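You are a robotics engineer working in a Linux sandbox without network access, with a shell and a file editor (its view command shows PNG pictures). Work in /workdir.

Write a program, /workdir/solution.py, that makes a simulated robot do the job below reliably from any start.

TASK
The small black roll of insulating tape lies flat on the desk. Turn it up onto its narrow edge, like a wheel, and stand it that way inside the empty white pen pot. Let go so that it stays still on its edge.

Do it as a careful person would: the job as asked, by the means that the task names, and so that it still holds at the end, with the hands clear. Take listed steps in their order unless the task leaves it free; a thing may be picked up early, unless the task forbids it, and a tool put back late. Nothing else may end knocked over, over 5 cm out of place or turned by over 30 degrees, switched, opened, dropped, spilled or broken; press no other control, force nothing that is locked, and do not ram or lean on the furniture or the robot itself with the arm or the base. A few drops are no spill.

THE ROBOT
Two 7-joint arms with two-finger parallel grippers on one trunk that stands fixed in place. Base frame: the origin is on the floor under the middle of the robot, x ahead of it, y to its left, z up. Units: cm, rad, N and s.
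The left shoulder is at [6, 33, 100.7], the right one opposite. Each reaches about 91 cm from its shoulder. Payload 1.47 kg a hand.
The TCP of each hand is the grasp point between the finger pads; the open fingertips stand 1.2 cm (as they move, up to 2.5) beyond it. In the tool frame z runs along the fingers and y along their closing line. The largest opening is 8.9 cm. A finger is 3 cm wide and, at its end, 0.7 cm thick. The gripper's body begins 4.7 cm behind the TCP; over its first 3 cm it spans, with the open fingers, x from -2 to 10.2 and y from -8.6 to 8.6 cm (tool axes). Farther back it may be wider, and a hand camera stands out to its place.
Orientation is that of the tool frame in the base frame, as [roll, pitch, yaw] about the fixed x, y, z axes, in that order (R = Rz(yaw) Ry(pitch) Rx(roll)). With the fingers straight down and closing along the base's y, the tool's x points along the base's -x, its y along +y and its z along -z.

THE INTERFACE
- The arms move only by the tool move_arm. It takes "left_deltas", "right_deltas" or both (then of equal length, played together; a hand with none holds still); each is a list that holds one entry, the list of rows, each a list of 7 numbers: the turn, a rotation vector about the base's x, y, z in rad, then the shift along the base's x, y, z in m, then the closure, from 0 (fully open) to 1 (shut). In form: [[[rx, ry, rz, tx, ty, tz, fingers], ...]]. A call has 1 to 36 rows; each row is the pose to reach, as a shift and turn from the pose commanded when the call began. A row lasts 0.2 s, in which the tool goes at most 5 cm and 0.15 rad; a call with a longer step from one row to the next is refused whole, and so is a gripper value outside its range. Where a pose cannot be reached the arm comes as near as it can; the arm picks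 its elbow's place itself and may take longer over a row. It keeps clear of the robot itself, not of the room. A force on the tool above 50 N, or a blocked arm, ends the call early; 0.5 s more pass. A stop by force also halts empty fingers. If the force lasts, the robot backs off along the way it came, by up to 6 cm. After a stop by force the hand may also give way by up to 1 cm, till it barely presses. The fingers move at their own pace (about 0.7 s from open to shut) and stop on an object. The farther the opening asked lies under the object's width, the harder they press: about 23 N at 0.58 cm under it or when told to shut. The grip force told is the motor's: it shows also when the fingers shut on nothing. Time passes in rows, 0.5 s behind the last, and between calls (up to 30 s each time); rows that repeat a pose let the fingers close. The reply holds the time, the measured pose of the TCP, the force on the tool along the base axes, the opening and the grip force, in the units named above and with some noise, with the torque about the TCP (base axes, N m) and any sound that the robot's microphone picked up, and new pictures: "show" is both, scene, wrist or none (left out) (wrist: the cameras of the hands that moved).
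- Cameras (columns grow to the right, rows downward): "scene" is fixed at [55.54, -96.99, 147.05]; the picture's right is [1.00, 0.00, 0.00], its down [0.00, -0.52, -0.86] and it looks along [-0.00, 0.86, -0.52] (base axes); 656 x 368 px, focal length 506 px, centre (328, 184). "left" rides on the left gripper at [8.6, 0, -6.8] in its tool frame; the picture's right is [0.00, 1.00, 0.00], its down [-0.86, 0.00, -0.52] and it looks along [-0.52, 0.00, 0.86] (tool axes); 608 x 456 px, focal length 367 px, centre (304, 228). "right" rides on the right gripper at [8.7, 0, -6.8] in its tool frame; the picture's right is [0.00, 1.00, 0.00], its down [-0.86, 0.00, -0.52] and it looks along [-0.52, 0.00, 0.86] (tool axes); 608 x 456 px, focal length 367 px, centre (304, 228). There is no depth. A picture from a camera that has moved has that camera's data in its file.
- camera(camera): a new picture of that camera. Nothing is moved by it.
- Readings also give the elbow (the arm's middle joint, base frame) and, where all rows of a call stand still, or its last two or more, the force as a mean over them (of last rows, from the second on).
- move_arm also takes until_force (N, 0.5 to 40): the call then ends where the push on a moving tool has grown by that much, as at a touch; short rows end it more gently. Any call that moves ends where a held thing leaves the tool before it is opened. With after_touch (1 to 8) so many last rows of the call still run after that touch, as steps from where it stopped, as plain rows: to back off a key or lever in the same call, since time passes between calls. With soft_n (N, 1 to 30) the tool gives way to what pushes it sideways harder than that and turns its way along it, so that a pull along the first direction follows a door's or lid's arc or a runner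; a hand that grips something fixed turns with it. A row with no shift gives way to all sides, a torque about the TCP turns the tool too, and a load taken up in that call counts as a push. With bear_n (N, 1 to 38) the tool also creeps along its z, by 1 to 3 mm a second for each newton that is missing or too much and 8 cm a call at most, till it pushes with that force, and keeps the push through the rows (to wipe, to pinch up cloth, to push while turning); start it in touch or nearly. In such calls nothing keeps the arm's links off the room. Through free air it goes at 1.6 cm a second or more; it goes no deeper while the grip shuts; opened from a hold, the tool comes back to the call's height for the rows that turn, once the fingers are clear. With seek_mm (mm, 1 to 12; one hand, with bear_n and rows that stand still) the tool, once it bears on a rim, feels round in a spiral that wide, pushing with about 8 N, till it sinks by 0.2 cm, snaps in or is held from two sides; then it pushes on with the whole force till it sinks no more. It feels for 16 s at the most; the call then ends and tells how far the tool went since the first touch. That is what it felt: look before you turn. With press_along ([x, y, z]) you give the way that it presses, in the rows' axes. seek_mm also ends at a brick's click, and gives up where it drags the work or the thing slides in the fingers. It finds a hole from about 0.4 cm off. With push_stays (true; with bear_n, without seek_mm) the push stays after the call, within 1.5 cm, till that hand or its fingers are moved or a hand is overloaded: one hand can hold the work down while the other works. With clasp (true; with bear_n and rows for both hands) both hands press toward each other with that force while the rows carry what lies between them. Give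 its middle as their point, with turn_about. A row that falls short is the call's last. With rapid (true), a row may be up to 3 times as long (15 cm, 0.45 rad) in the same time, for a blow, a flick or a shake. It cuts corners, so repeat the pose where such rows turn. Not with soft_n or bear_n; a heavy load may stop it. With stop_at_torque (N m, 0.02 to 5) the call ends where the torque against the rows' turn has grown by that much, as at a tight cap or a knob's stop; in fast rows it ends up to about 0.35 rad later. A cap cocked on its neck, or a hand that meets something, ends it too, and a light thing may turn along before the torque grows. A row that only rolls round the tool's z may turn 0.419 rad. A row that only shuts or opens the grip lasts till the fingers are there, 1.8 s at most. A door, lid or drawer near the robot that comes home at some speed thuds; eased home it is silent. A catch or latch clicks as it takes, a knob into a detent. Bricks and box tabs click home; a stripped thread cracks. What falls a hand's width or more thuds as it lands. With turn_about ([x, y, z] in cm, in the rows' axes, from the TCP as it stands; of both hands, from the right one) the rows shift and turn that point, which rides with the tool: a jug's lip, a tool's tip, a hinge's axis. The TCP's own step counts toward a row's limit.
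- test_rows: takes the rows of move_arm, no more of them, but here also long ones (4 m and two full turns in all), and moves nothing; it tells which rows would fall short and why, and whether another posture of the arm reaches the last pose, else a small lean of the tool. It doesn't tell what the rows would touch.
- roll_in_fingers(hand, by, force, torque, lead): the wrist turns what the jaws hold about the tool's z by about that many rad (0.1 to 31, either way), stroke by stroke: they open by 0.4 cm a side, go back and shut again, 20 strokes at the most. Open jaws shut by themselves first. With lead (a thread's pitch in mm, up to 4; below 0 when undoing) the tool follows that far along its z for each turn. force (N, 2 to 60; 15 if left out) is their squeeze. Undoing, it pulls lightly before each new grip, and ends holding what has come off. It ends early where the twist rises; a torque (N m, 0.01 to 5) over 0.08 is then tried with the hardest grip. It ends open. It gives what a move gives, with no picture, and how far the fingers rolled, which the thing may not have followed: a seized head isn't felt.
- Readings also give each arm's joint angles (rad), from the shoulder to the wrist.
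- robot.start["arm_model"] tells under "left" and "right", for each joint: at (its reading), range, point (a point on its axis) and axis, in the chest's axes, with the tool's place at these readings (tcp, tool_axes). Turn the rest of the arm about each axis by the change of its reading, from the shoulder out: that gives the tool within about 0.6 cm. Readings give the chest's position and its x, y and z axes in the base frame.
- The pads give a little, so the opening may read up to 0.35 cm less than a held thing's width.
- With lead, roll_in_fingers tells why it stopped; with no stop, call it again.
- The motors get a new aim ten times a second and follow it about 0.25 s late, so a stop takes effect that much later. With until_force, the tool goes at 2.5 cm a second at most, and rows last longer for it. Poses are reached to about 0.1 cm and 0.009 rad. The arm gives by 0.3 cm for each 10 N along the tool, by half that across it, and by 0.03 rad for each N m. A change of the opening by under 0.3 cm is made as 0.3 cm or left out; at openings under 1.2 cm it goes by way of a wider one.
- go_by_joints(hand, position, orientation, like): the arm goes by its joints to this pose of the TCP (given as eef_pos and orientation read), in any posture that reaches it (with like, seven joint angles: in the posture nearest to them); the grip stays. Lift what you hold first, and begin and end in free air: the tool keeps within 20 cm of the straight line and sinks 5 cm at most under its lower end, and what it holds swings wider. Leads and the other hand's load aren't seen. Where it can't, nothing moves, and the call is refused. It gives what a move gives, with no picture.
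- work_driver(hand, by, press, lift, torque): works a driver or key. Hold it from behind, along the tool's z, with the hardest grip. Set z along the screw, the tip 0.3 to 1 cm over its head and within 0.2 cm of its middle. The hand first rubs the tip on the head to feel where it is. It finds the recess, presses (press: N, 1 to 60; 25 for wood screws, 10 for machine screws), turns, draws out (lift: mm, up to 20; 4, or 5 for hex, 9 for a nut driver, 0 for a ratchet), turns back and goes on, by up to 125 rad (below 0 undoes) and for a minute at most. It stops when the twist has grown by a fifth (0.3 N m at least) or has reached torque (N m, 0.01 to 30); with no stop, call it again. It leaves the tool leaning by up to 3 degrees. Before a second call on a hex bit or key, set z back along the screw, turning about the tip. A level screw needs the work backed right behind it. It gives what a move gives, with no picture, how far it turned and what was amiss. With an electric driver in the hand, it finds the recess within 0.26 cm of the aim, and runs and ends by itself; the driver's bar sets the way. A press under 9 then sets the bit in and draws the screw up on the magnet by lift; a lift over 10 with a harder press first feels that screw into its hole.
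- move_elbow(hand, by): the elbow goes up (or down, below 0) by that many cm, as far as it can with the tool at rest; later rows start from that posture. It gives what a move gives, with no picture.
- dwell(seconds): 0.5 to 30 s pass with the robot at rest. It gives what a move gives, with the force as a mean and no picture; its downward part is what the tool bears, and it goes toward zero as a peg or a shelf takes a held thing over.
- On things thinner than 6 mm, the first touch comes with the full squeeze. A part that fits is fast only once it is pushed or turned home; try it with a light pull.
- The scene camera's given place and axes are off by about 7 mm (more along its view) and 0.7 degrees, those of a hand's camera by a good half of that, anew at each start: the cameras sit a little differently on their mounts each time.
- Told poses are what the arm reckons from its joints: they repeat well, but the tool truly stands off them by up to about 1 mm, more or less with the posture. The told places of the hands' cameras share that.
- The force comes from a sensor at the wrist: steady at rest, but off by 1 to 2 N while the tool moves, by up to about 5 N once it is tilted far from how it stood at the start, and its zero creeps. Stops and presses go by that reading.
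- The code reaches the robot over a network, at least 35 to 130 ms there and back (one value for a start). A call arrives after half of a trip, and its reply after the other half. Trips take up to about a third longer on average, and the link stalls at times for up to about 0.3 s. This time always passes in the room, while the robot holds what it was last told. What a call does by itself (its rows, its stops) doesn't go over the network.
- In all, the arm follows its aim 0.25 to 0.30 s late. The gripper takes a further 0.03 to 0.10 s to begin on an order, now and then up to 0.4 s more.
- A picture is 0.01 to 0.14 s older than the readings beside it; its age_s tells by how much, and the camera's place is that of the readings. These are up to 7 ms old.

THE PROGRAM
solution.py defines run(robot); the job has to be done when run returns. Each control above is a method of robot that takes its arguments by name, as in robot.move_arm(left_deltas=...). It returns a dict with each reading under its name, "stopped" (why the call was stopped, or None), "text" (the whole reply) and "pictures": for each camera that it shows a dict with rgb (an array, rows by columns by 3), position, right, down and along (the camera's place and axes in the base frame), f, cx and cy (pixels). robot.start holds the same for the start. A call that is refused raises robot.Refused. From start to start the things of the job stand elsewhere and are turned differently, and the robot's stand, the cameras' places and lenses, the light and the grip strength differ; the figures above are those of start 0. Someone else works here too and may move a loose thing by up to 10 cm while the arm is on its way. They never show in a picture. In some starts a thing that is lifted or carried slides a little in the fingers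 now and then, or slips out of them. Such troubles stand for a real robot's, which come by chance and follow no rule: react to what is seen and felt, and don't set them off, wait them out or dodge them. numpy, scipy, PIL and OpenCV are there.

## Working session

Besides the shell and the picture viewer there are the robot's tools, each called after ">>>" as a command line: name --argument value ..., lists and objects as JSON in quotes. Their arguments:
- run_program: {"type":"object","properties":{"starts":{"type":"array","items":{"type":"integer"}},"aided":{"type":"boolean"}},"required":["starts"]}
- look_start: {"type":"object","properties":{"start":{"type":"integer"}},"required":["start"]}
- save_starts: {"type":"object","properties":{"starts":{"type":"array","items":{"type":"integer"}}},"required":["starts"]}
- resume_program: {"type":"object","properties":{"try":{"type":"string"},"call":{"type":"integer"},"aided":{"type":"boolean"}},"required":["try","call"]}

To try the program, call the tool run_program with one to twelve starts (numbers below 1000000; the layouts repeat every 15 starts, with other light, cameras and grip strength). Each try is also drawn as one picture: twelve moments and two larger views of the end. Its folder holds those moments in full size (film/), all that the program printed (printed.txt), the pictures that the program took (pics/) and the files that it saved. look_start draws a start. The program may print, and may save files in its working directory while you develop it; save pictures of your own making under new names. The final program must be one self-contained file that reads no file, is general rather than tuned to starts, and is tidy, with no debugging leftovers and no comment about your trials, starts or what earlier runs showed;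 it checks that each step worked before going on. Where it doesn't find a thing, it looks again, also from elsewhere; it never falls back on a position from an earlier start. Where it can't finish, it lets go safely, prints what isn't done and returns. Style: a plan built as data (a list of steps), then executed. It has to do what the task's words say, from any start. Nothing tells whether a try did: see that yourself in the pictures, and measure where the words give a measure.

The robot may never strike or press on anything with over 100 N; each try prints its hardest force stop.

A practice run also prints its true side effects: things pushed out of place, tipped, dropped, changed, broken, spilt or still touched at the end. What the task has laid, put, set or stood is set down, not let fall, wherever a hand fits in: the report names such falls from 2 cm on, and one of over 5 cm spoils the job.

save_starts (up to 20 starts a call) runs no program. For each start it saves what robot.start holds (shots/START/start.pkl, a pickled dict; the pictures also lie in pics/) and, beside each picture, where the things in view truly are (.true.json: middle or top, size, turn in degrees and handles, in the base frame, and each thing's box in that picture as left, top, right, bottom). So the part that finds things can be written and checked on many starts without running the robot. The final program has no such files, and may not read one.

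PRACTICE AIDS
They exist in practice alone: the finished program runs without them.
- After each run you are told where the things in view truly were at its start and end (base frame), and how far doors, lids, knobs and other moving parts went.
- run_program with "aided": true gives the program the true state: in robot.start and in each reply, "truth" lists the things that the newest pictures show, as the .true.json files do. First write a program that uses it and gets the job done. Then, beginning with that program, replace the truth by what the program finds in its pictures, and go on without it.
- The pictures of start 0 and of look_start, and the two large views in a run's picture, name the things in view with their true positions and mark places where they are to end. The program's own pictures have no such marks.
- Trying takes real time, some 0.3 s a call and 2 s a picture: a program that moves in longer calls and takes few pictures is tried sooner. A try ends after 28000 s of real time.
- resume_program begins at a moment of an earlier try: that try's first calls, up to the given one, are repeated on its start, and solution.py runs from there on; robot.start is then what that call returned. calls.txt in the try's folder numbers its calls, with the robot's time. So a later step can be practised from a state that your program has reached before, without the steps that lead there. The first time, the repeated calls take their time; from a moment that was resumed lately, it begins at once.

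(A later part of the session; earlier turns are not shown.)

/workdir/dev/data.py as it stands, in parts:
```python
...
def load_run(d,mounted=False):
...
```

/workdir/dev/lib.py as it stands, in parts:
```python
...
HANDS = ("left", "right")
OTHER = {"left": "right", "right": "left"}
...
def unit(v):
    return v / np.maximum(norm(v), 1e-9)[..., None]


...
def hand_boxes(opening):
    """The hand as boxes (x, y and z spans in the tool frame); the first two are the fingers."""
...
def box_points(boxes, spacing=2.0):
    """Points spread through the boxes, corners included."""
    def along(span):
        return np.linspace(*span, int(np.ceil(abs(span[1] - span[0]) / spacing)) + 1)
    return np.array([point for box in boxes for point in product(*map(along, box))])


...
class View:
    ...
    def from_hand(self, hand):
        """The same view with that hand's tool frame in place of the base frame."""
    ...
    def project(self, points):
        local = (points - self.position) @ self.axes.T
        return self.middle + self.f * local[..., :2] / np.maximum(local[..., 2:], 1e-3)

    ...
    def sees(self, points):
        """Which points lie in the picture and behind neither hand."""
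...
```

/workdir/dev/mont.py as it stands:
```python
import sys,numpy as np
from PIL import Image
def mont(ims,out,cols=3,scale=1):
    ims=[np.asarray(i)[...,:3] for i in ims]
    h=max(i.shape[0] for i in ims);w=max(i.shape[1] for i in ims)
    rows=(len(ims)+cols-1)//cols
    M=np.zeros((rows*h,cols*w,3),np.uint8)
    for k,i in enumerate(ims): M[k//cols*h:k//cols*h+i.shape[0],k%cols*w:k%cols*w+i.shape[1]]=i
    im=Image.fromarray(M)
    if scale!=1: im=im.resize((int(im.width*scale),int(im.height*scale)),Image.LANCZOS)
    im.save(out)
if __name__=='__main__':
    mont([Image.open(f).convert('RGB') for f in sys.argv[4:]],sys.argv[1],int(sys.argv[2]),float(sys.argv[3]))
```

View /workdir/v.png

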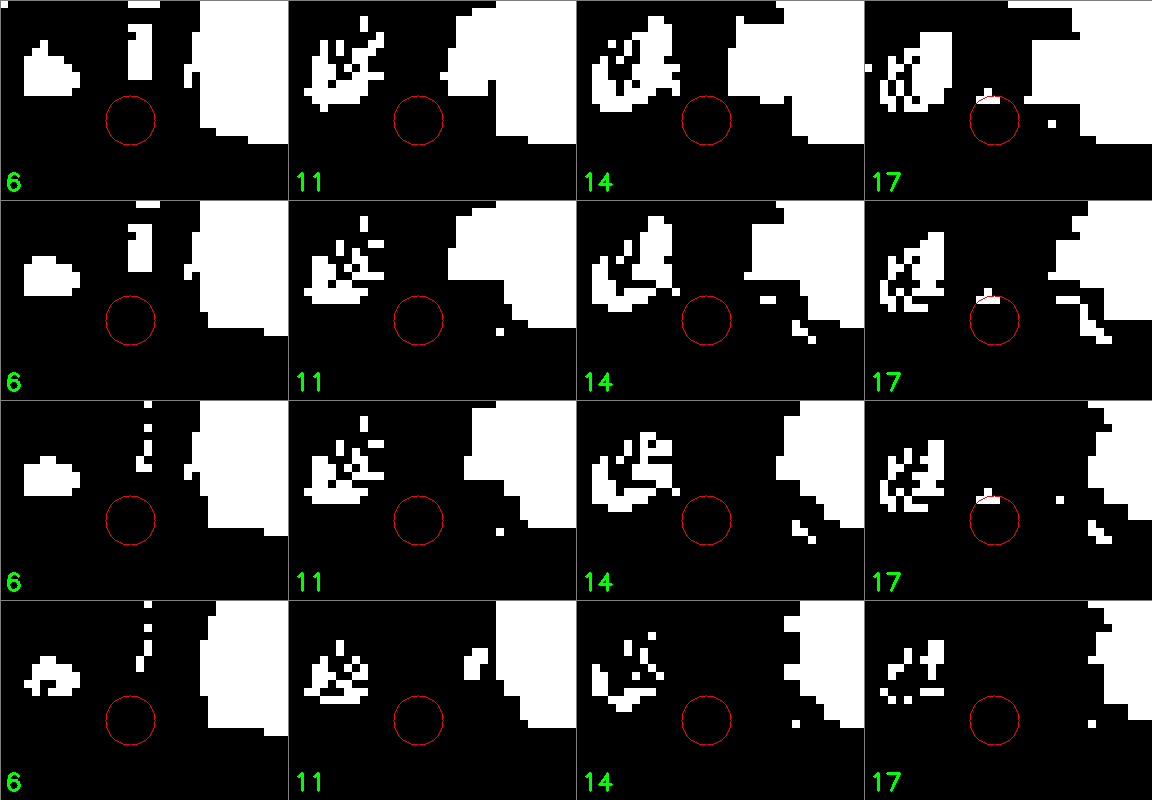

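```bash
cd /workdir/dev; cat > t7.py <<'E'
from data import *
C=[]
for d in sorted(glob.glob('../runs/009_*')+glob.glob('../runs/010_*')):
    for v in load_run(d,True):
        if v.name in HANDS:
            w=v.from_hand(OTHER[v.name]); w.op=w.hands[OTHER[v.name]][1]; w.hands={}
            P=np.array([[0,0,-15.],[0,0,0],[-6,0,-12],[0,5,-12],[0,-5,-12]])
            if w.sees(P).all(): C.append((unit(w.position-[0,0,-8]),w,d))
def ov(w):
    P=box_points(hand_boxes(w.op)); px=w.project(P); c=(px.min(0)+px.max(0))/2; half=max(np.ptp(px,axis=0))/2+5
    k=270/half; M=np.array([[k,0,270-k*c[0]],[0,k,270-k*c[1]]]); im=cv2.warpAffine(w.rgb.astype('u1'),M,(540,540),flags=cv2.INTER_CUBIC)
    for n,b in enumerate(hand_boxes(w.op)):
        if n<4: continue
        cs=np.array(list(product(*b)))
        for i in range(8):
            for j in (1,2,4):
                if i&j==0:
                    a,bb=(tuple(int(x) for x in M@np.append(w.project(cs[m]),1)) for m in (i,i+j)); cv2.line(im,a,bb,[(255,0,0),(0,200,0),(0,0,255)][n%3],1)
    return im
ims=[]
for ax in (1,0):
    for e,w,d in sorted(C,key=lambda c:-abs(c[0][ax]))[:6:2]: print(d,w.idx,e,w.position); ims.append(ov(w))
mont(ims,'../v.png',3,1)
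E
python t7.py
```

```text
../runs/010_start1 23 [0.02 1.   0.02] [ 0.6  32.37 -7.36]
../runs/009_start8 15 [0.1  0.96 0.25] [ 3.8  35.19  1.1 ]
../runs/010_start1 26 [-0.33  0.94  0.02] [-11.43  32.29  -7.43]
../runs/009_start5 11 [0.61 0.38 0.7 ] [14.49  9.04  8.58]
../runs/010_start9 11 [0.58 0.01 0.81] [14.75  0.16 12.73]
../runs/009_start8 13 [0.52 0.44 0.73] [11.78  9.94  8.43]
```

View /workdir/v.png

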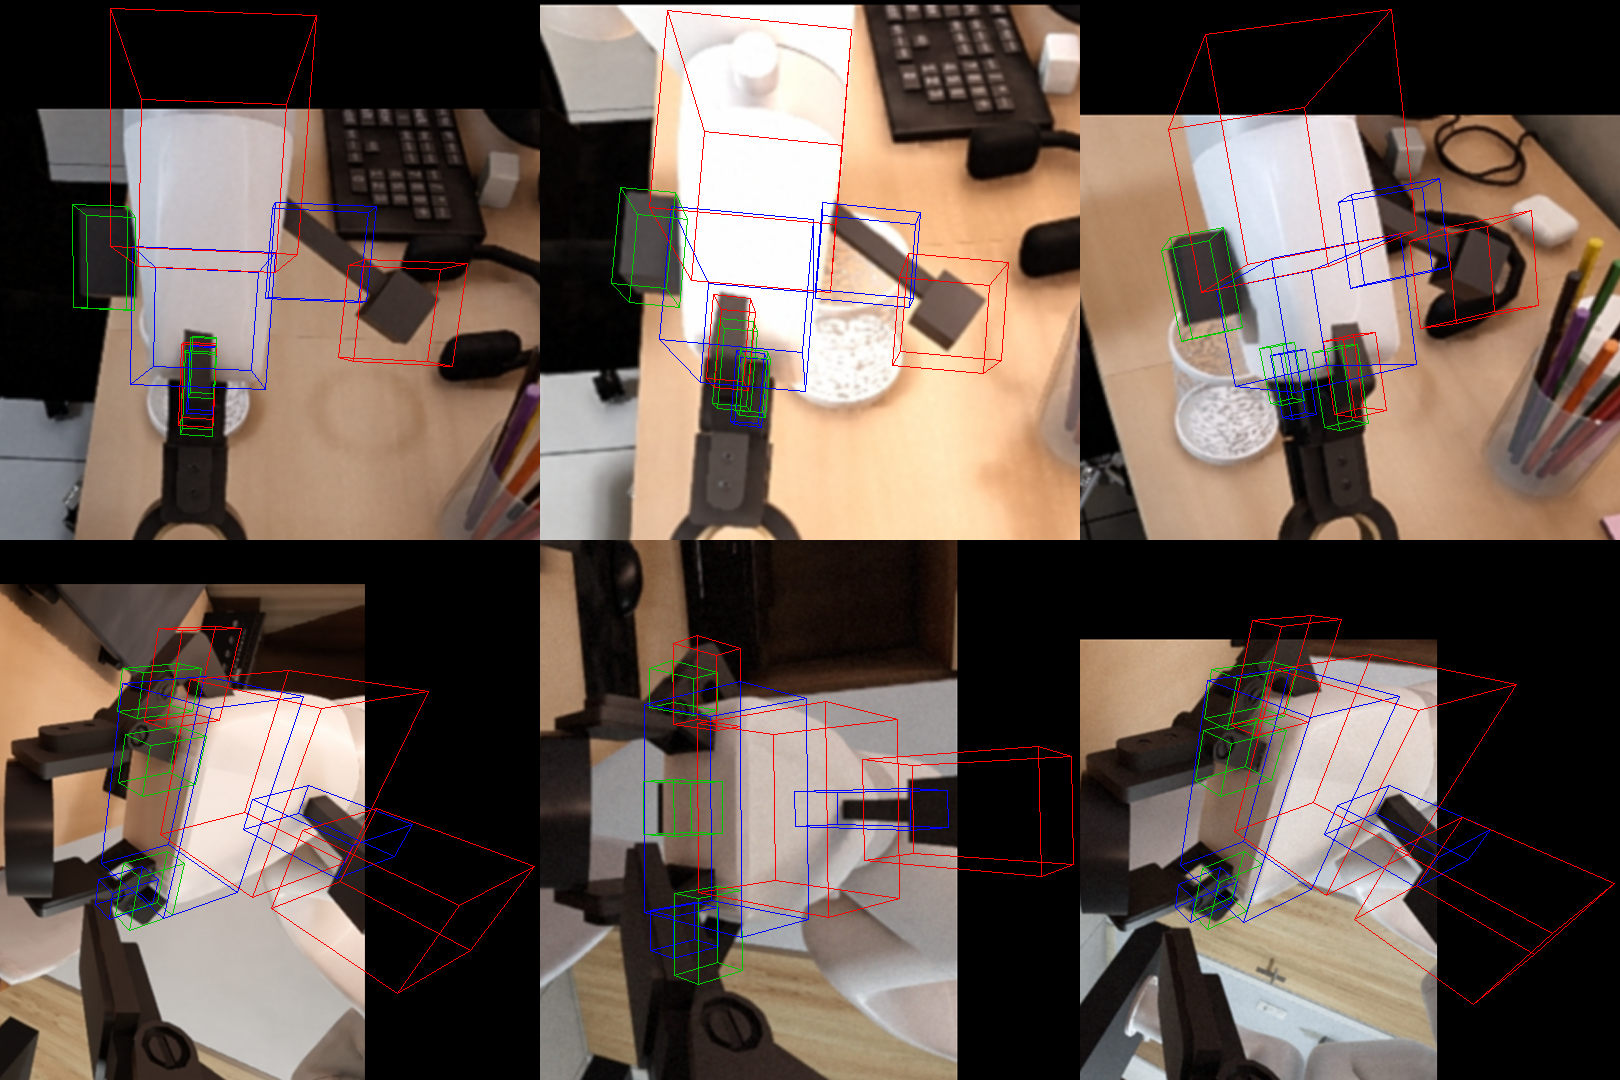

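```bash
cd /workdir && cat mk.sh && wc -l dev/p*.py && cat dev/p0_head.py dev/p1_geom.py
```

```text
#!/bin/sh
cd /workdir; if [ "$1" = final ]; then cat dev/p[0-6]_*.py > solution.py; else cat dev/p[0-6]_*.py dev/dbg.py $1 > solution.py; fi; python -m pyflakes solution.py 2>/dev/null; python -m py_compile solution.py; wc -l solution.py
   47 dev/p0_head.py
  134 dev/p1_geom.py
  367 dev/p2_vision.py
   96 dev/p3_room.py
  174 dev/p4_plan.py
  143 dev/p5_rig.py
  342 dev/p6_main.py
 1303 total
"""Stand the roll of insulating tape on its edge inside the empty white pen pot.

One hand takes the flat roll across its diameter and tips it toward the other
hand, which takes it by its flat faces near the rim, lowers it to the floor of
the pot and lets go.  Lengths are in cm, in the base frame unless said otherwise.
"""
from collections import namedtuple
from copy import copy
from functools import partial
from itertools import product

import cv2
import numpy as np
from scipy import ndimage
from scipy.spatial.transform import Rotation, Slerp

ROLL_RADIUS, ROLL_WIDTH = 3.1, 1.9
CORE_RADIUS, HOLE_RADIUS = 2.05, 1.7
POT_RADIUS, POT_MOUTH, POT_HEIGHT, POT_FLOOR, POT_BAND = 4.08, 3.79, 9.77, 0.4, 0.61

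FULL_OPENING = 8.9
PICK_OPENING = 7.8       # round the roll's diameter
FACE_OPENING = 3.4       # round the roll's flat faces
RELEASE_OPENING = 2.6    # as far as the fingers open inside the pot
NECK = 2.2               # behind the TCP, the hand is narrower than the pot's mouth up to here
KNUCKLE_WIDTH = 1.4
GRIP_RESERVE = 0.25      # the roll is to meet the pot's floor this much before the neck meets its rim

CAMERA_PLACE, CAMERA_TILT = np.array([8.6, 0.0, -6.8]), 31.0

HANDS = ("left", "right")
OTHER = {"left": "right", "right": "left"}
UP = np.array([0.0, 0.0, 1.0])

Pose = namedtuple("Pose", "p R")            # TCP and tool axes (as columns)
Roll = namedtuple("Roll", "centre axis")


class Setback(Exception):
    """A step did not work."""


def require(condition, trouble):
    if not condition:
        raise Setback(trouble)


# ---------------------------------------------------------------- geometry

def norm(v):
    return np.linalg.norm(v, axis=-1)


def unit(v):
    return v / np.maximum(norm(v), 1e-9)[..., None]


def turn(axis, degrees):
    return Rotation.from_rotvec(np.radians(degrees) * np.asarray(axis, float)).as_matrix()


def turn_between(start, end):
    return Rotation.from_matrix(end @ np.swapaxes(start, -1, -2)).as_rotvec()


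def leaning(heading, lean):
    """Tool axes with the camera toward `heading` and the fingers swung `lean` degrees that way."""
    return turn(UP, heading) @ turn([0, 1, 0], -lean) @ np.diag([1.0, -1.0, -1.0])


def raised(pose, by):
    return Pose(pose.p + by * UP, pose.R)


def backed(pose, by):
    return Pose(pose.p - by * pose.R[..., 2], pose.R)


def stacked(poses):
    return Pose(np.array([pose.p for pose in poses]), np.array([pose.R for pose in poses]))


def to_base(pose, roll):
    return Roll(pose.p + pose.R @ roll.centre, pose.R @ roll.axis)


def to_tool(pose, roll):
    return Roll(pose.R.T @ (roll.centre - pose.p), pose.R.T @ roll.axis)


def spokes(axis, count):
    """Unit vectors spread evenly round an axis."""
    first = unit(np.cross(axis, np.eye(3)[np.argmin(np.abs(axis))]))
    angles = np.linspace(0, 2 * np.pi, count, endpoint=False)[:, None]
    return np.cos(angles) * first + np.sin(angles) * np.cross(axis, first)


def frame_of(roll):
    across = spokes(roll.axis, 4)
    return Pose(roll.centre, np.column_stack([across[0], across[1], roll.axis]))


def stands(roll):
    return abs(roll.axis[2]) < 0.2


def fingertip(opening):
    """How far the fingertips stand beyond the TCP; the fingers swing on links of 5.5 cm."""
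    return np.sqrt(5.5 ** 2 - (opening / 2 - 0.9) ** 2) - 3.0


def hand_boxes(opening):
    """The hand as boxes (x, y and z spans in the tool frame); the first two are the fingers."""
    pad, tip = opening / 2, fingertip(opening)
    knuckle_y, knuckle_z = 5.5 + 0.38 * opening, -3.6 - 0.32 * opening
    paired = [((-1.6, 1.6), (pad, pad + 1.3), (tip - 4.0, tip)),
              ((-1.5, 1.5), (pad, pad + 2.0), (-4.7, tip - 3.7)),
              ((-0.7, 0.7), (pad + 1.5, pad + 3.3), (-6.0, tip - 5.0)),
              ((-0.7, 0.7), (4.0, knuckle_y), (knuckle_z - 2.2, knuckle_z + 1.0))]
    boxes = [(x, (side * y[0], side * y[1]), z) for x, y, z in paired for side in (1, -1)]
    return boxes + [((-2.8, 2.8), (-5.3, 5.3), (-10.0, -4.7)),
                    ((-3.7, 3.7), (-5.0, 5.0), (-18.0, -10.0)),
                    ((-5.9, -3.5), (-1.6, 1.6), (-12.0, -7.7)),
                    ((3.0, 7.5), (-0.8, 0.8), (-12.5, -8.5)),
                    ((7.0, 11.5), (-1.8, 1.8), (-10.2, -5.8))]


def box_points(boxes, spacing=2.0):
    """Points spread through the boxes, corners included."""
    def along(span):
        return np.linspace(*span, int(np.ceil(abs(span[1] - span[0]) / spacing)) + 1)
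    return np.array([point for box in boxes for point in product(*map(along, box))])


class Arm:
    """Kinematics of one arm, for many joint sets at once, in postures with the elbow up."""

    def __init__(self, start, hand):
        model = start["arm_model"][hand]
        chest, origin = np.array(start["chest axes"]).T, np.array(start["chest position"])
        self.at, self.limits = np.array(model["at"]), np.array(model["range"])
        self.points = np.array(model["point"]) @ chest.T + origin
        self.axes = unit(np.array(model["axis"]) @ chest.T)
        self.tool = Pose(chest @ model["tcp"] + origin,
                         Rotation.from_matrix(chest @ np.array(model["tool_axes"]).T).as_matrix())
        self.shoulder, self.side = self.points[0], np.sign(self.points[0, 1])

    def forward(self, joints):
        """The tool's poses, and each joint's point and axis."""
        R, shift = np.tile(np.eye(3), (len(joints), 1, 1)), np.zeros((len(joints), 3))
        points, axes = [], []
        for j in range(7):
            points.append(R @ self.points[j] + shift)
            axes.append(R @ self.axes[j])
            R = R @ Rotation.from_rotvec(np.outer(joints[:, j] - self.at[j], self.axes[j])).as_matrix()
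            shift = points[j] - R @ self.points[j]
        return Pose(R @ self.tool.p + shift, R @ self.tool.R), np.stack(points, 1), np.stack(axes, 1)

    def solve(self, poses):
        """Joint sets for the poses, and their slack (rad) to a limit or a stretched elbow."""
        p, R = poses.p.reshape(-1, 3), poses.R.reshape(-1, 3, 3)
        joints = np.tile([0.0, 0.4, 0.0, 1.6, 0.0, 1.1, 0.0], (len(p), 1))
        wrist = p - 25 * R[:, :, 2] - self.shoulder
        joints[:, 0] = np.arctan2(wrist[:, 1], wrist[:, 0]) * self.axes[0, 2]
        rest = np.swapaxes(self.forward(joints)[0].R, 1, 2) @ R
        joints[:, 6] = (np.arctan2(rest[:, 1, 0] - rest[:, 0, 1], rest[:, 0, 0] + rest[:, 1, 1])
                        * np.sign(self.axes[6] @ self.tool.R[:, 2]))
        for _ in range(25):
            tool, points, axes = self.forward(joints)
            error = np.hstack([(p - tool.p) / 30, turn_between(tool.R, R)])
            rates = np.concatenate([np.cross(axes, tool.p[:, None] - points) / 30, axes], 2)
            rates[:, 2] = 0
            normal = np.swapaxes(rates, 1, 2) @ rates + 1e-3 * np.eye(6)
            step = (rates @ np.linalg.solve(normal, error[..., None]))[..., 0]
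            joints += step * np.minimum(1, 0.3 / (np.abs(step).max(1, keepdims=True) + 1e-9))
        joints[:, 6] = (joints[:, 6] + np.pi) % (2 * np.pi) - np.pi
        slack = np.minimum(joints - self.limits[:, 0], self.limits[:, 1] - joints).min(1)
        slack = np.minimum.reduce([slack, joints[:, 3] - 0.65, joints[:, 5] - 0.05])
        return joints, np.where(norm(error) < 2e-3, slack, -1.0)
```

```bash
cd /workdir && cat dev/p2_vision.py
```

```text
# ---------------------------------------------------------------- pictures

class View:
    """One picture with its camera; `hands` holds (pose, opening) of each hand at that moment."""

    def __init__(self, name, picture, hands):
        self.name, self.hands = name, hands
        self.rgb = cv2.GaussianBlur(np.asarray(picture["rgb"], np.float32), (0, 0), 0.7)
        self.red, self.white = self.rgb[..., 0], self.rgb.min(2)
        self.told_position = np.array(picture["position"], float)
        self.told_axes = np.array([picture["right"], picture["down"], picture["along"]], float)
        self.f, self.middle = picture["f"], np.array([picture["cx"], picture["cy"]]) - 0.5
        self.mount(None)

    def mount(self, error):
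        """Correct the told camera by a shift and a turn in its own axes, if these are known."""
        self.exact = error is not None
        error = error if self.exact else np.zeros(6)
        self.position = self.told_position + error[:3] @ self.told_axes
        self.axes = Rotation.from_rotvec(error[3:]).as_matrix().T @ self.told_axes
        return self

    def from_hand(self, hand):
        """The same view with that hand's tool frame in place of the base frame."""
        p, R = self.hands[hand][0]
        view = copy(self)
        view.position, view.told_position = (self.position - p) @ R, (self.told_position - p) @ R
        view.axes, view.told_axes = self.axes @ R, self.told_axes @ R
        view.hands = {name: (Pose((pose.p - p) @ R, R.T @ pose.R), opening)
                      for name, (pose, opening) in self.hands.items()}
        return view

    def project(self, points):
        local = (points - self.position) @ self.axes.T
        return self.middle + self.f * local[..., :2] / np.maximum(local[..., 2:], 1e-3)

    def ray(self, pixels):
        flat = (np.asarray(pixels) - self.middle) / self.f
        return unit(flat @ self.axes[:2] + self.axes[2])

    def sample(self, image, points):
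        return read(image, self.project(points))

    def sees(self, points):
        """Which points lie in the picture and behind neither hand."""
        seen = np.isfinite(self.sample(self.red, points))
        for name, (pose, opening) in self.hands.items():
            boxes = np.sort(hand_boxes(opening)[:8 if name == self.name else None], 2) + [-0.1, 0.1]
            eye, rays = (self.position - pose.p) @ pose.R, (points - self.position) @ pose.R + 1e-9
            spans = np.sort((boxes - eye[:, None]) / rays[..., None, :, None], -1)
            enter, leave = spans[..., 0].max(-1), spans[..., 1].min(-1)
            seen &= ~((enter < leave) & (enter < 1.1) & (leave > 0)).any(-1)
        return seen


def read(image, pixels):
    """The image's values at the pixels; NaN outside it."""
    return ndimage.map_coordinates(image, [pixels[..., 1], pixels[..., 0]], order=1, cval=np.nan)


def bare_desk(view, samples):
    """A mask of the pixels with the desk's colour, which is learnt at the sample points."""
    logs = np.log(cv2.GaussianBlur(view.rgb, (0, 0), 1.0) + 8)
    layers = [logs[..., 0] - logs[..., 2], logs[..., 0] - logs[..., 1], logs[..., 0]]
    learnt = np.array([view.sample(layer, samples) for layer in layers])
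    learnt = learnt[:, (learnt[0] > 0.15) & (learnt[2] > np.log(110))]
    if learnt.shape[1] < 15:
        return np.zeros(logs.shape[:2], np.float32)
    warmth, redness, light = np.median(learnt, 1)
    mask = ((layers[0] > 0.55 * warmth) & (layers[0] < warmth + 0.4) & (layers[2] > light - 0.5)
            & (np.abs(layers[1] - layers[0] * redness / warmth) < 0.07))
    mask = cv2.morphologyEx(mask.astype(np.uint8), cv2.MORPH_CLOSE, np.ones((2, 2), np.uint8))
    return cv2.morphologyEx(mask, cv2.MORPH_OPEN, np.ones((9, 9), np.uint8)).astype(np.float32)


# ---------------------------------------------------------------- fitting outlines

LEVEL = [1e-4, 1e-4, 0.5]      # the doubt about the turns of a thing that rests on the desk


def edge(points, along, brighter):
    """Edge samples as rows of (point, direction of the edge, direction toward its brighter side)."""
    return np.stack(np.broadcast_arrays(points, along, brighter), 1)


def in_sight(view, parts):
    edges = np.vstack(parts)
    return edges[view.sees(edges[:, 0])]


def match_edges(view, image, edges, reach):
    """For each edge sample: its point, its normal in the picture, and offset and contrast of the edge found."""
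    points, along, brighter = np.moveaxis(edges, 1, 0)
    pixels = view.project(points)
    normals = unit(view.project(points + 0.01 * along) - pixels) @ [[0, 1], [-1, 0]]
    normals *= np.sign(((view.project(points + 0.01 * brighter) - pixels) * normals).sum(1))[:, None]
    offsets = np.arange(-reach - 1.5, reach + 1.6, 0.5)
    profile = read(image, pixels[:, None] + offsets[:, None] * normals[:, None])
    rise, offsets = np.nan_to_num(profile[:, 4:] - profile[:, :-4]), offsets[2:-2]
    peak = 1 + np.argmax((rise * np.exp(-0.5 * (offsets / reach) ** 2))[:, 1:-1], 1)
    before, at, after = (rise[np.arange(len(peak)), peak + k] for k in (-1, 0, 1))
    between = np.clip(0.25 * (after - before) / np.maximum(2 * at - before - after, 1e-3), -0.5, 0.5)
    return points, normals, offsets[peak] + between, at


def best_shift(outline, frame, views, limits, step):
    """The frame, shifted to where its outline best parts dark from bright."""
    shifts = np.array(list(product(*(np.arange(-limit, limit + step / 2, step) for limit in limits))))
    contrast = -5 * norm(shifts)
    for view in views:
        edges = outline(frame, view)
        if len(edges):
            points, _, out = np.moveaxis(edges[::1 + len(edges) // 28], 1, 0)
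            bright, dark = (view.sample(view.red, points + shifts[:, None] + gap * step * out) for gap in (0.7, -0.7))
            contrast += np.clip(np.nan_to_num(bright - dark), -10, 50).mean(1) / len(views)
    return Pose(frame.p + shifts[np.argmax(contrast)], frame.R)


def align(outline, frame, views, layer, spread, reaches, faint=4):
    """Move a frame till its outline lies on the views' edges; gives it and the share that does.

    `spread` is the doubt about the frame given: three shifts (cm) and three turns (rad).
    Each round looks for edges within its reach (px) whose contrast is above `faint`.
    """
    first, stiffness, share = frame, 1 / np.array(spread, float) ** 2, 0.0
    for reach in reaches:
        rates, offsets, weights = [], [], []
        for view in views:
            points, normals, found, contrast = match_edges(view, getattr(view, layer), outline(frame, view), reach)
            motions = list(np.eye(3)) + [np.cross(axis, points - frame.p) for axis in np.eye(3)]
            rates.append(np.column_stack([
                ((view.project(points + 1e-4 * motion) - view.project(points)) * normals).sum(1) / 1e-4
                for motion in motions]))
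            offsets.append(found)
            weights.append(np.clip((contrast - faint) / 16, 0, 1))
        rates, offsets, weights = np.vstack(rates), np.hstack(offsets), np.hstack(weights)
        if weights.sum() < 10:
            return frame, 0.0
        moved = np.append(frame.p - first.p, turn_between(first.R, frame.R))
        step = np.zeros(6)
        for tolerance in np.geomspace(reach, 0.5, 6):
            trust = weights / (1 + ((offsets - rates @ step) / tolerance) ** 2) ** 2
            step = np.linalg.solve(rates.T * trust @ rates + np.diag(stiffness),
                                   rates.T @ (trust * offsets) - stiffness * moved)
        frame = Pose(frame.p + step[:3], Rotation.from_rotvec(step[3:]).as_matrix() @ frame.R)
        share = np.mean((np.abs(offsets - rates @ step) < 1.2) & (weights > 0.2))
    return frame, share


def drum_outline(centre, axis, radius, width, eye, count):
    """The silhouette of a short cylinder that is darker than what lies round it."""
    radial = spokes(axis, count)
    side_shows = radial @ (eye - centre) > radius
    parts = []
    for face in (axis, -axis):
        rim = edge(centre + width / 2 * face + radius * radial, np.cross(axis, radial), radial + face)
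        parts.append(rim[side_shows != (face @ (eye - centre) > width / 2)])
    toward = (eye - centre) - axis * (axis @ (eye - centre))
    if norm(toward) > 2 * radius:
        for sign in (1, -1):
            out = turn(axis, sign * np.degrees(np.arccos(radius / norm(toward)))) @ unit(toward)
            parts.append(edge(centre + radius * out + np.outer(np.linspace(-0.4, 0.4, 10) * width, axis), axis, out))
    return np.vstack(parts)


# ---------------------------------------------------------------- the hand cameras' mounts

# Straight edges of a finger's silhouette: two ends (from the middle of the pad's tip) and the way out.
FINGER_EDGES = [((-1.0, 0.0, -0.12), (1.0, 0.0, -0.12), (0, -1, 1)),
                ((-1.453, 0.0, -3.0), (-1.453, 0.0, -0.7), (-1, -1, 0)),
                ((1.595, 0.69, -1.4), (1.595, 0.69, -0.6), (1, 1, 0)),
                ((1.475, 0.28, -0.104), (1.475, 0.58, -0.104), (1, 0, 1))]


def finger_outline(frame, view):
    opening = view.hands[view.name][1]
    tip = np.array([0, opening / 2, fingertip(opening)])
    finger = np.vstack([edge(tip + np.linspace(a, b, 10), np.subtract(b, a), out) for a, b, out in FINGER_EDGES])
    both = np.vstack([finger, finger * [1, -1, 1]])
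    both[:, 0] -= view.position
    both = both @ frame.R.T
    both[:, 0] += frame.p
    return both


def find_mount(views):
    """How a hand's camera truly sits, from where its fingers show; None if they don't stand out."""
    views = [view.from_hand(view.name).mount(None) for view in views]
    told = Pose(views[-1].position, np.eye(3))
    frame, share = align(finger_outline, best_shift(finger_outline, told, views, [1.4] * 3, 0.1), views, "red",
                         [1.0] * 3 + [0.006] * 3, (6, 3, 2, 2), faint=35)
    if share < 0.3:
        return None
    axes = views[-1].axes
    return np.append(axes @ frame.R.T @ (told.p - frame.p), -axes @ turn_between(told.R, frame.R))


# ---------------------------------------------------------------- finding the roll

def roll_outline(frame, view):
    axis = frame.R[:, 2]
    parts = [drum_outline(frame.p, axis, ROLL_RADIUS, ROLL_WIDTH, view.position, 72)]
    face, radial = axis * np.sign(axis @ (view.position - frame.p)), spokes(axis, 72)
    middle = frame.p + ROLL_WIDTH / 2 * face
    if face @ unit(view.position - middle) > 0.25:
        parts.append(edge(middle + CORE_RADIUS * radial, np.cross(axis, radial), -radial))
    return in_sight(view, parts)


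def fit_roll(roll, views, spread):
    frame, share = align(roll_outline, frame_of(roll), views, "red", spread, (5, 3, 2))
    return Roll(frame.p, frame.R[:, 2]), share


def shows_roll(view, roll):
    """Whether the view has a pale core in a dark ring where that roll's face would be."""
    face, radial = roll.axis * np.sign(roll.axis @ (view.position - roll.centre)), spokes(roll.axis, 36)
    rings = [roll.centre + ROLL_WIDTH / 2 * face + radius * radial
             for radius in ((CORE_RADIUS + HOLE_RADIUS) / 2, CORE_RADIUS + 0.4, ROLL_RADIUS - 0.4)]
    core, inner, outer = (view.sample(view.red, ring) for ring in rings)
    seen = view.sees(rings[0]) & view.sees(rings[2])
    return seen.mean() > 0.45 and np.mean((core > 1.15 * np.maximum(inner, outer) + 10)[seen]) > 0.75


def core_sightings(view):
    """Pale ellipses on dark ground, each as the face's centre and its two possible normals."""
    found = []
    for level in range(45, 210, 15):
        contours = cv2.findContours((view.red > level).astype(np.uint8), cv2.RETR_LIST, cv2.CHAIN_APPROX_NONE)[0]
        for contour in contours:
            if not 24 <= len(contour) <= 900 or cv2.contourArea(contour, True) > 0:
                continue
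            hull = cv2.convexHull(contour)
            if len(hull) < 8:
                continue
            middle, (short, long), angle = cv2.fitEllipse(hull)
            if short < max(5, 0.3 * long) or abs(cv2.contourArea(hull) / (np.pi / 4 * short * long) - 1) > 0.12:
                continue
            round_it = spokes(UP, 24)[:, :2] * [short / 2 + 0.3, long / 2 + 0.3] @ turn(UP, angle)[:2, :2].T
            pale, dark = (read(view.red, middle + scale * round_it) for scale in (0.9, 1.25))
            if np.mean(pale > 1.2 * dark + 12) < 0.75:
                continue
            rays = view.ray(middle + round_it)
            ray = unit(rays.mean(0))
            spreads, directions = np.linalg.eigh(np.cov(rays.T, bias=True))
            centre = view.position + ray * CORE_RADIUS / np.sqrt(2 * spreads[2])
            slant = np.degrees(np.arccos(np.sqrt(spreads[1] / spreads[2])))
            if all(norm(centre - other) > 0.05 * norm(centre - view.position) for other, _ in found):
                found.append((centre, [turn(directions[:, 2], sign * slant) @ -ray for sign in (1, -1)]))
    return found


def at_height(view, point, height):
    """Where the camera's ray through the point has that height."""
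    ray = point - view.position
    return view.position + ray * (height - view.position[2]) / ray[2]


def roll_guesses(view, desk):
    """(likelihood, roll, spread) for each way in which a core seen could be lying, standing or leaning."""
    for face, normals in core_sightings(view):
        yield 0.95, Roll(face - ROLL_WIDTH / 2 * UP, UP), [9, 9, 9] + LEVEL
        for normal in [] if desk is None else normals:
            axis = unit(normal * [1, 1, 0] + [1e-6, 0, 0])
            centre = at_height(view, face, desk + ROLL_RADIUS) - ROLL_WIDTH / 2 * axis
            yield 0.95, Roll(centre, axis), [9, 9, 0.01] + LEVEL
            yield 0.85, Roll(face - ROLL_WIDTH / 2 * normal, normal), [9, 9, 9, 0.5, 0.5, 0.5]
        if desk is not None:
            centre = at_height(view, face, desk + ROLL_WIDTH) - ROLL_WIDTH / 2 * UP
            yield 1.0, Roll(centre, UP), [9, 9, 0.3] + LEVEL


def find_roll(views, desk=None):
    """The roll, which is taken to lie flat while the desk's height is unknown; None if no view shows it."""
    found = []
    for view in views:
        for likelihood, guess, spread in roll_guesses(view, desk):
            roll, share = fit_roll(guess, [view], spread)
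            on_desk = norm(roll.centre[:2]) < 115 and (
                55 < roll.centre[2] < 100 if desk is None else -1 < roll.centre[2] - desk < 7)
            if share > 0.6 and on_desk and shows_roll(view, roll):
                sharpness = np.sqrt(view.f / norm(roll.centre - view.position))
                found.append((likelihood * share * sharpness, view, roll, spread))
    if not found:
        return None
    _, _, roll, spread = max(found, key=lambda entry: entry[0])
    agreeing = {view for _, view, other, _ in found if norm(other.centre - roll.centre) < 3}
    return fit_roll(roll, trusted(agreeing), spread)[0]


def find_edge_on(roll, view):
    """The standing roll near where it was, by its silhouette alone; None if it isn't there."""
    guess = Roll(best_shift(roll_outline, frame_of(roll), [view], (2, 2, 0), 0.1).p, roll.axis)
    roll, share = fit_roll(guess, [view], [9, 9, 0.005] + LEVEL)
    return roll if share > 0.7 else None


def find_held(held, views):
    """The roll between the fingers, from views in the tool frame; None if they don't show it."""
    by_faces = abs(held.axis[1]) > 0.5
    spread = [2, 0.05, 2, 1e-4, 1e-4 if by_faces else 0.3, 1e-4]
    slid = Roll(best_shift(roll_outline, frame_of(held), views, (2.4, 0, 2.4), 0.1).p, held.axis)
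    roll, share = max((fit_roll(guess, views, spread) for guess in (held, slid)), key=lambda fit: fit[1])
    return roll if share > 0.45 and any(shows_roll(view, roll) for view in views) else None


def trusted(views):
    """The views whose cameras' mounts are known, if there are any."""
    return [view for view in views if view.exact] or list(views)


# ---------------------------------------------------------------- finding the pot

def pot_outline(frame, view):
    """The edges of the white band round the pot's mouth, where nothing dark hides it."""
    band, radial = frame.p + (POT_HEIGHT - POT_BAND / 2) * UP, spokes(UP, 90)
    far = np.where(radial @ (view.position - band) < POT_RADIUS, 1.0, -1.0)[:, None] * UP
    along = np.cross(UP, radial)
    edges = in_sight(view, [edge(band + POT_RADIUS * radial + POT_BAND / 2 * far, along, -radial - far),
                            edge(band + POT_MOUTH * radial - POT_BAND / 2 * far, along, radial + far)])
    return edges[view.sample(view.white, edges[:, 0] + 0.1 * edges[:, 2]) > 60]


def pot_likeness(view, feet):
    """For each place: how much a white hoop shows at the pot's height, over a white floor."""
    size = int(1.6 * view.f / np.median(norm(feet - view.position))) | 1
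    hoops = cv2.morphologyEx(view.white, cv2.MORPH_TOPHAT, cv2.getStructuringElement(cv2.MORPH_ELLIPSE, (size, size)))
    whiteness = (np.clip((view.white / (view.rgb.max(2) + 1) - 0.7) / 0.12, 0, 1)
                 * np.clip((view.white - 100) / 50, 0, 1))
    rim = feet[:, None] + (POT_HEIGHT - POT_BAND / 2) * UP + (POT_RADIUS + POT_MOUTH) / 2 * spokes(UP, 20)
    floor = feet[:, None] + POT_FLOOR * UP + np.vstack([radius * spokes(UP, 6) for radius in (1.5, 3.2)])
    return (np.nan_to_num(view.sample(np.clip(hoops / 25, 0, 1) * whiteness, rim)).mean(1)
            * np.nan_to_num(view.sample(whiteness, floor)).mean(1))


def find_pot(views, desk, last_seen=None):
    """The middle of the pot's foot; None if no view shows it."""
    low, high = ((35, -55), (105, 55)) if last_seen is None else (last_seen[:2] - 14, last_seen[:2] + 14)
    grid = np.mgrid[low[0]:high[0]:0.3, low[1]:high[1]:0.3].reshape(2, -1).T
    feet = np.column_stack([grid, np.full(len(grid), desk)])
    spread, found = [3, 3, 0.1] + LEVEL, []
    for view in views:
        likeness = pot_likeness(view, feet)
        guesses = [feet[np.argmax(likeness)]] if likeness.max() > 0.3 else []
        for guess in guesses + ([] if last_seen is None else [last_seen]):
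            frame, share = align(pot_outline, Pose(guess, np.eye(3)), [view], "white", spread, (7, 4, 2, 2))
            if share > 0.44 and len(pot_outline(frame, view)) > 45:
                found.append((share * (2 if view.name in HANDS else 1), view, frame))
    if not found:
        return None
    frame = max(found, key=lambda entry: entry[0])[2]
    agreeing = {view for _, view, other in found if norm(other.p - frame.p) < 1.5}
    return align(pot_outline, frame, trusted(agreeing), "white", spread, (3, 2))[0].p


def dark_patch(view, pot):
    """Middle, length and breadth of what is dark in the pot, seen from above; None if it is empty."""
    grid = np.moveaxis(np.mgrid[-4:4:0.05, -4:4:0.05], 0, -1)
    inside = norm(grid) < POT_MOUTH - 0.2
    light = view.sample(view.red, pot + (POT_FLOOR + ROLL_RADIUS) * UP + grid @ np.eye(3)[:2])
    dark = ndimage.binary_opening(inside & (light < 0.55 * np.nanpercentile(light[inside], 90)), iterations=5)
    if dark.mean() < 0.05:
        return None
    middle, sides, _ = cv2.minAreaRect(grid[dark].astype(np.float32))
    return np.array(middle), max(sides), min(sides)
```

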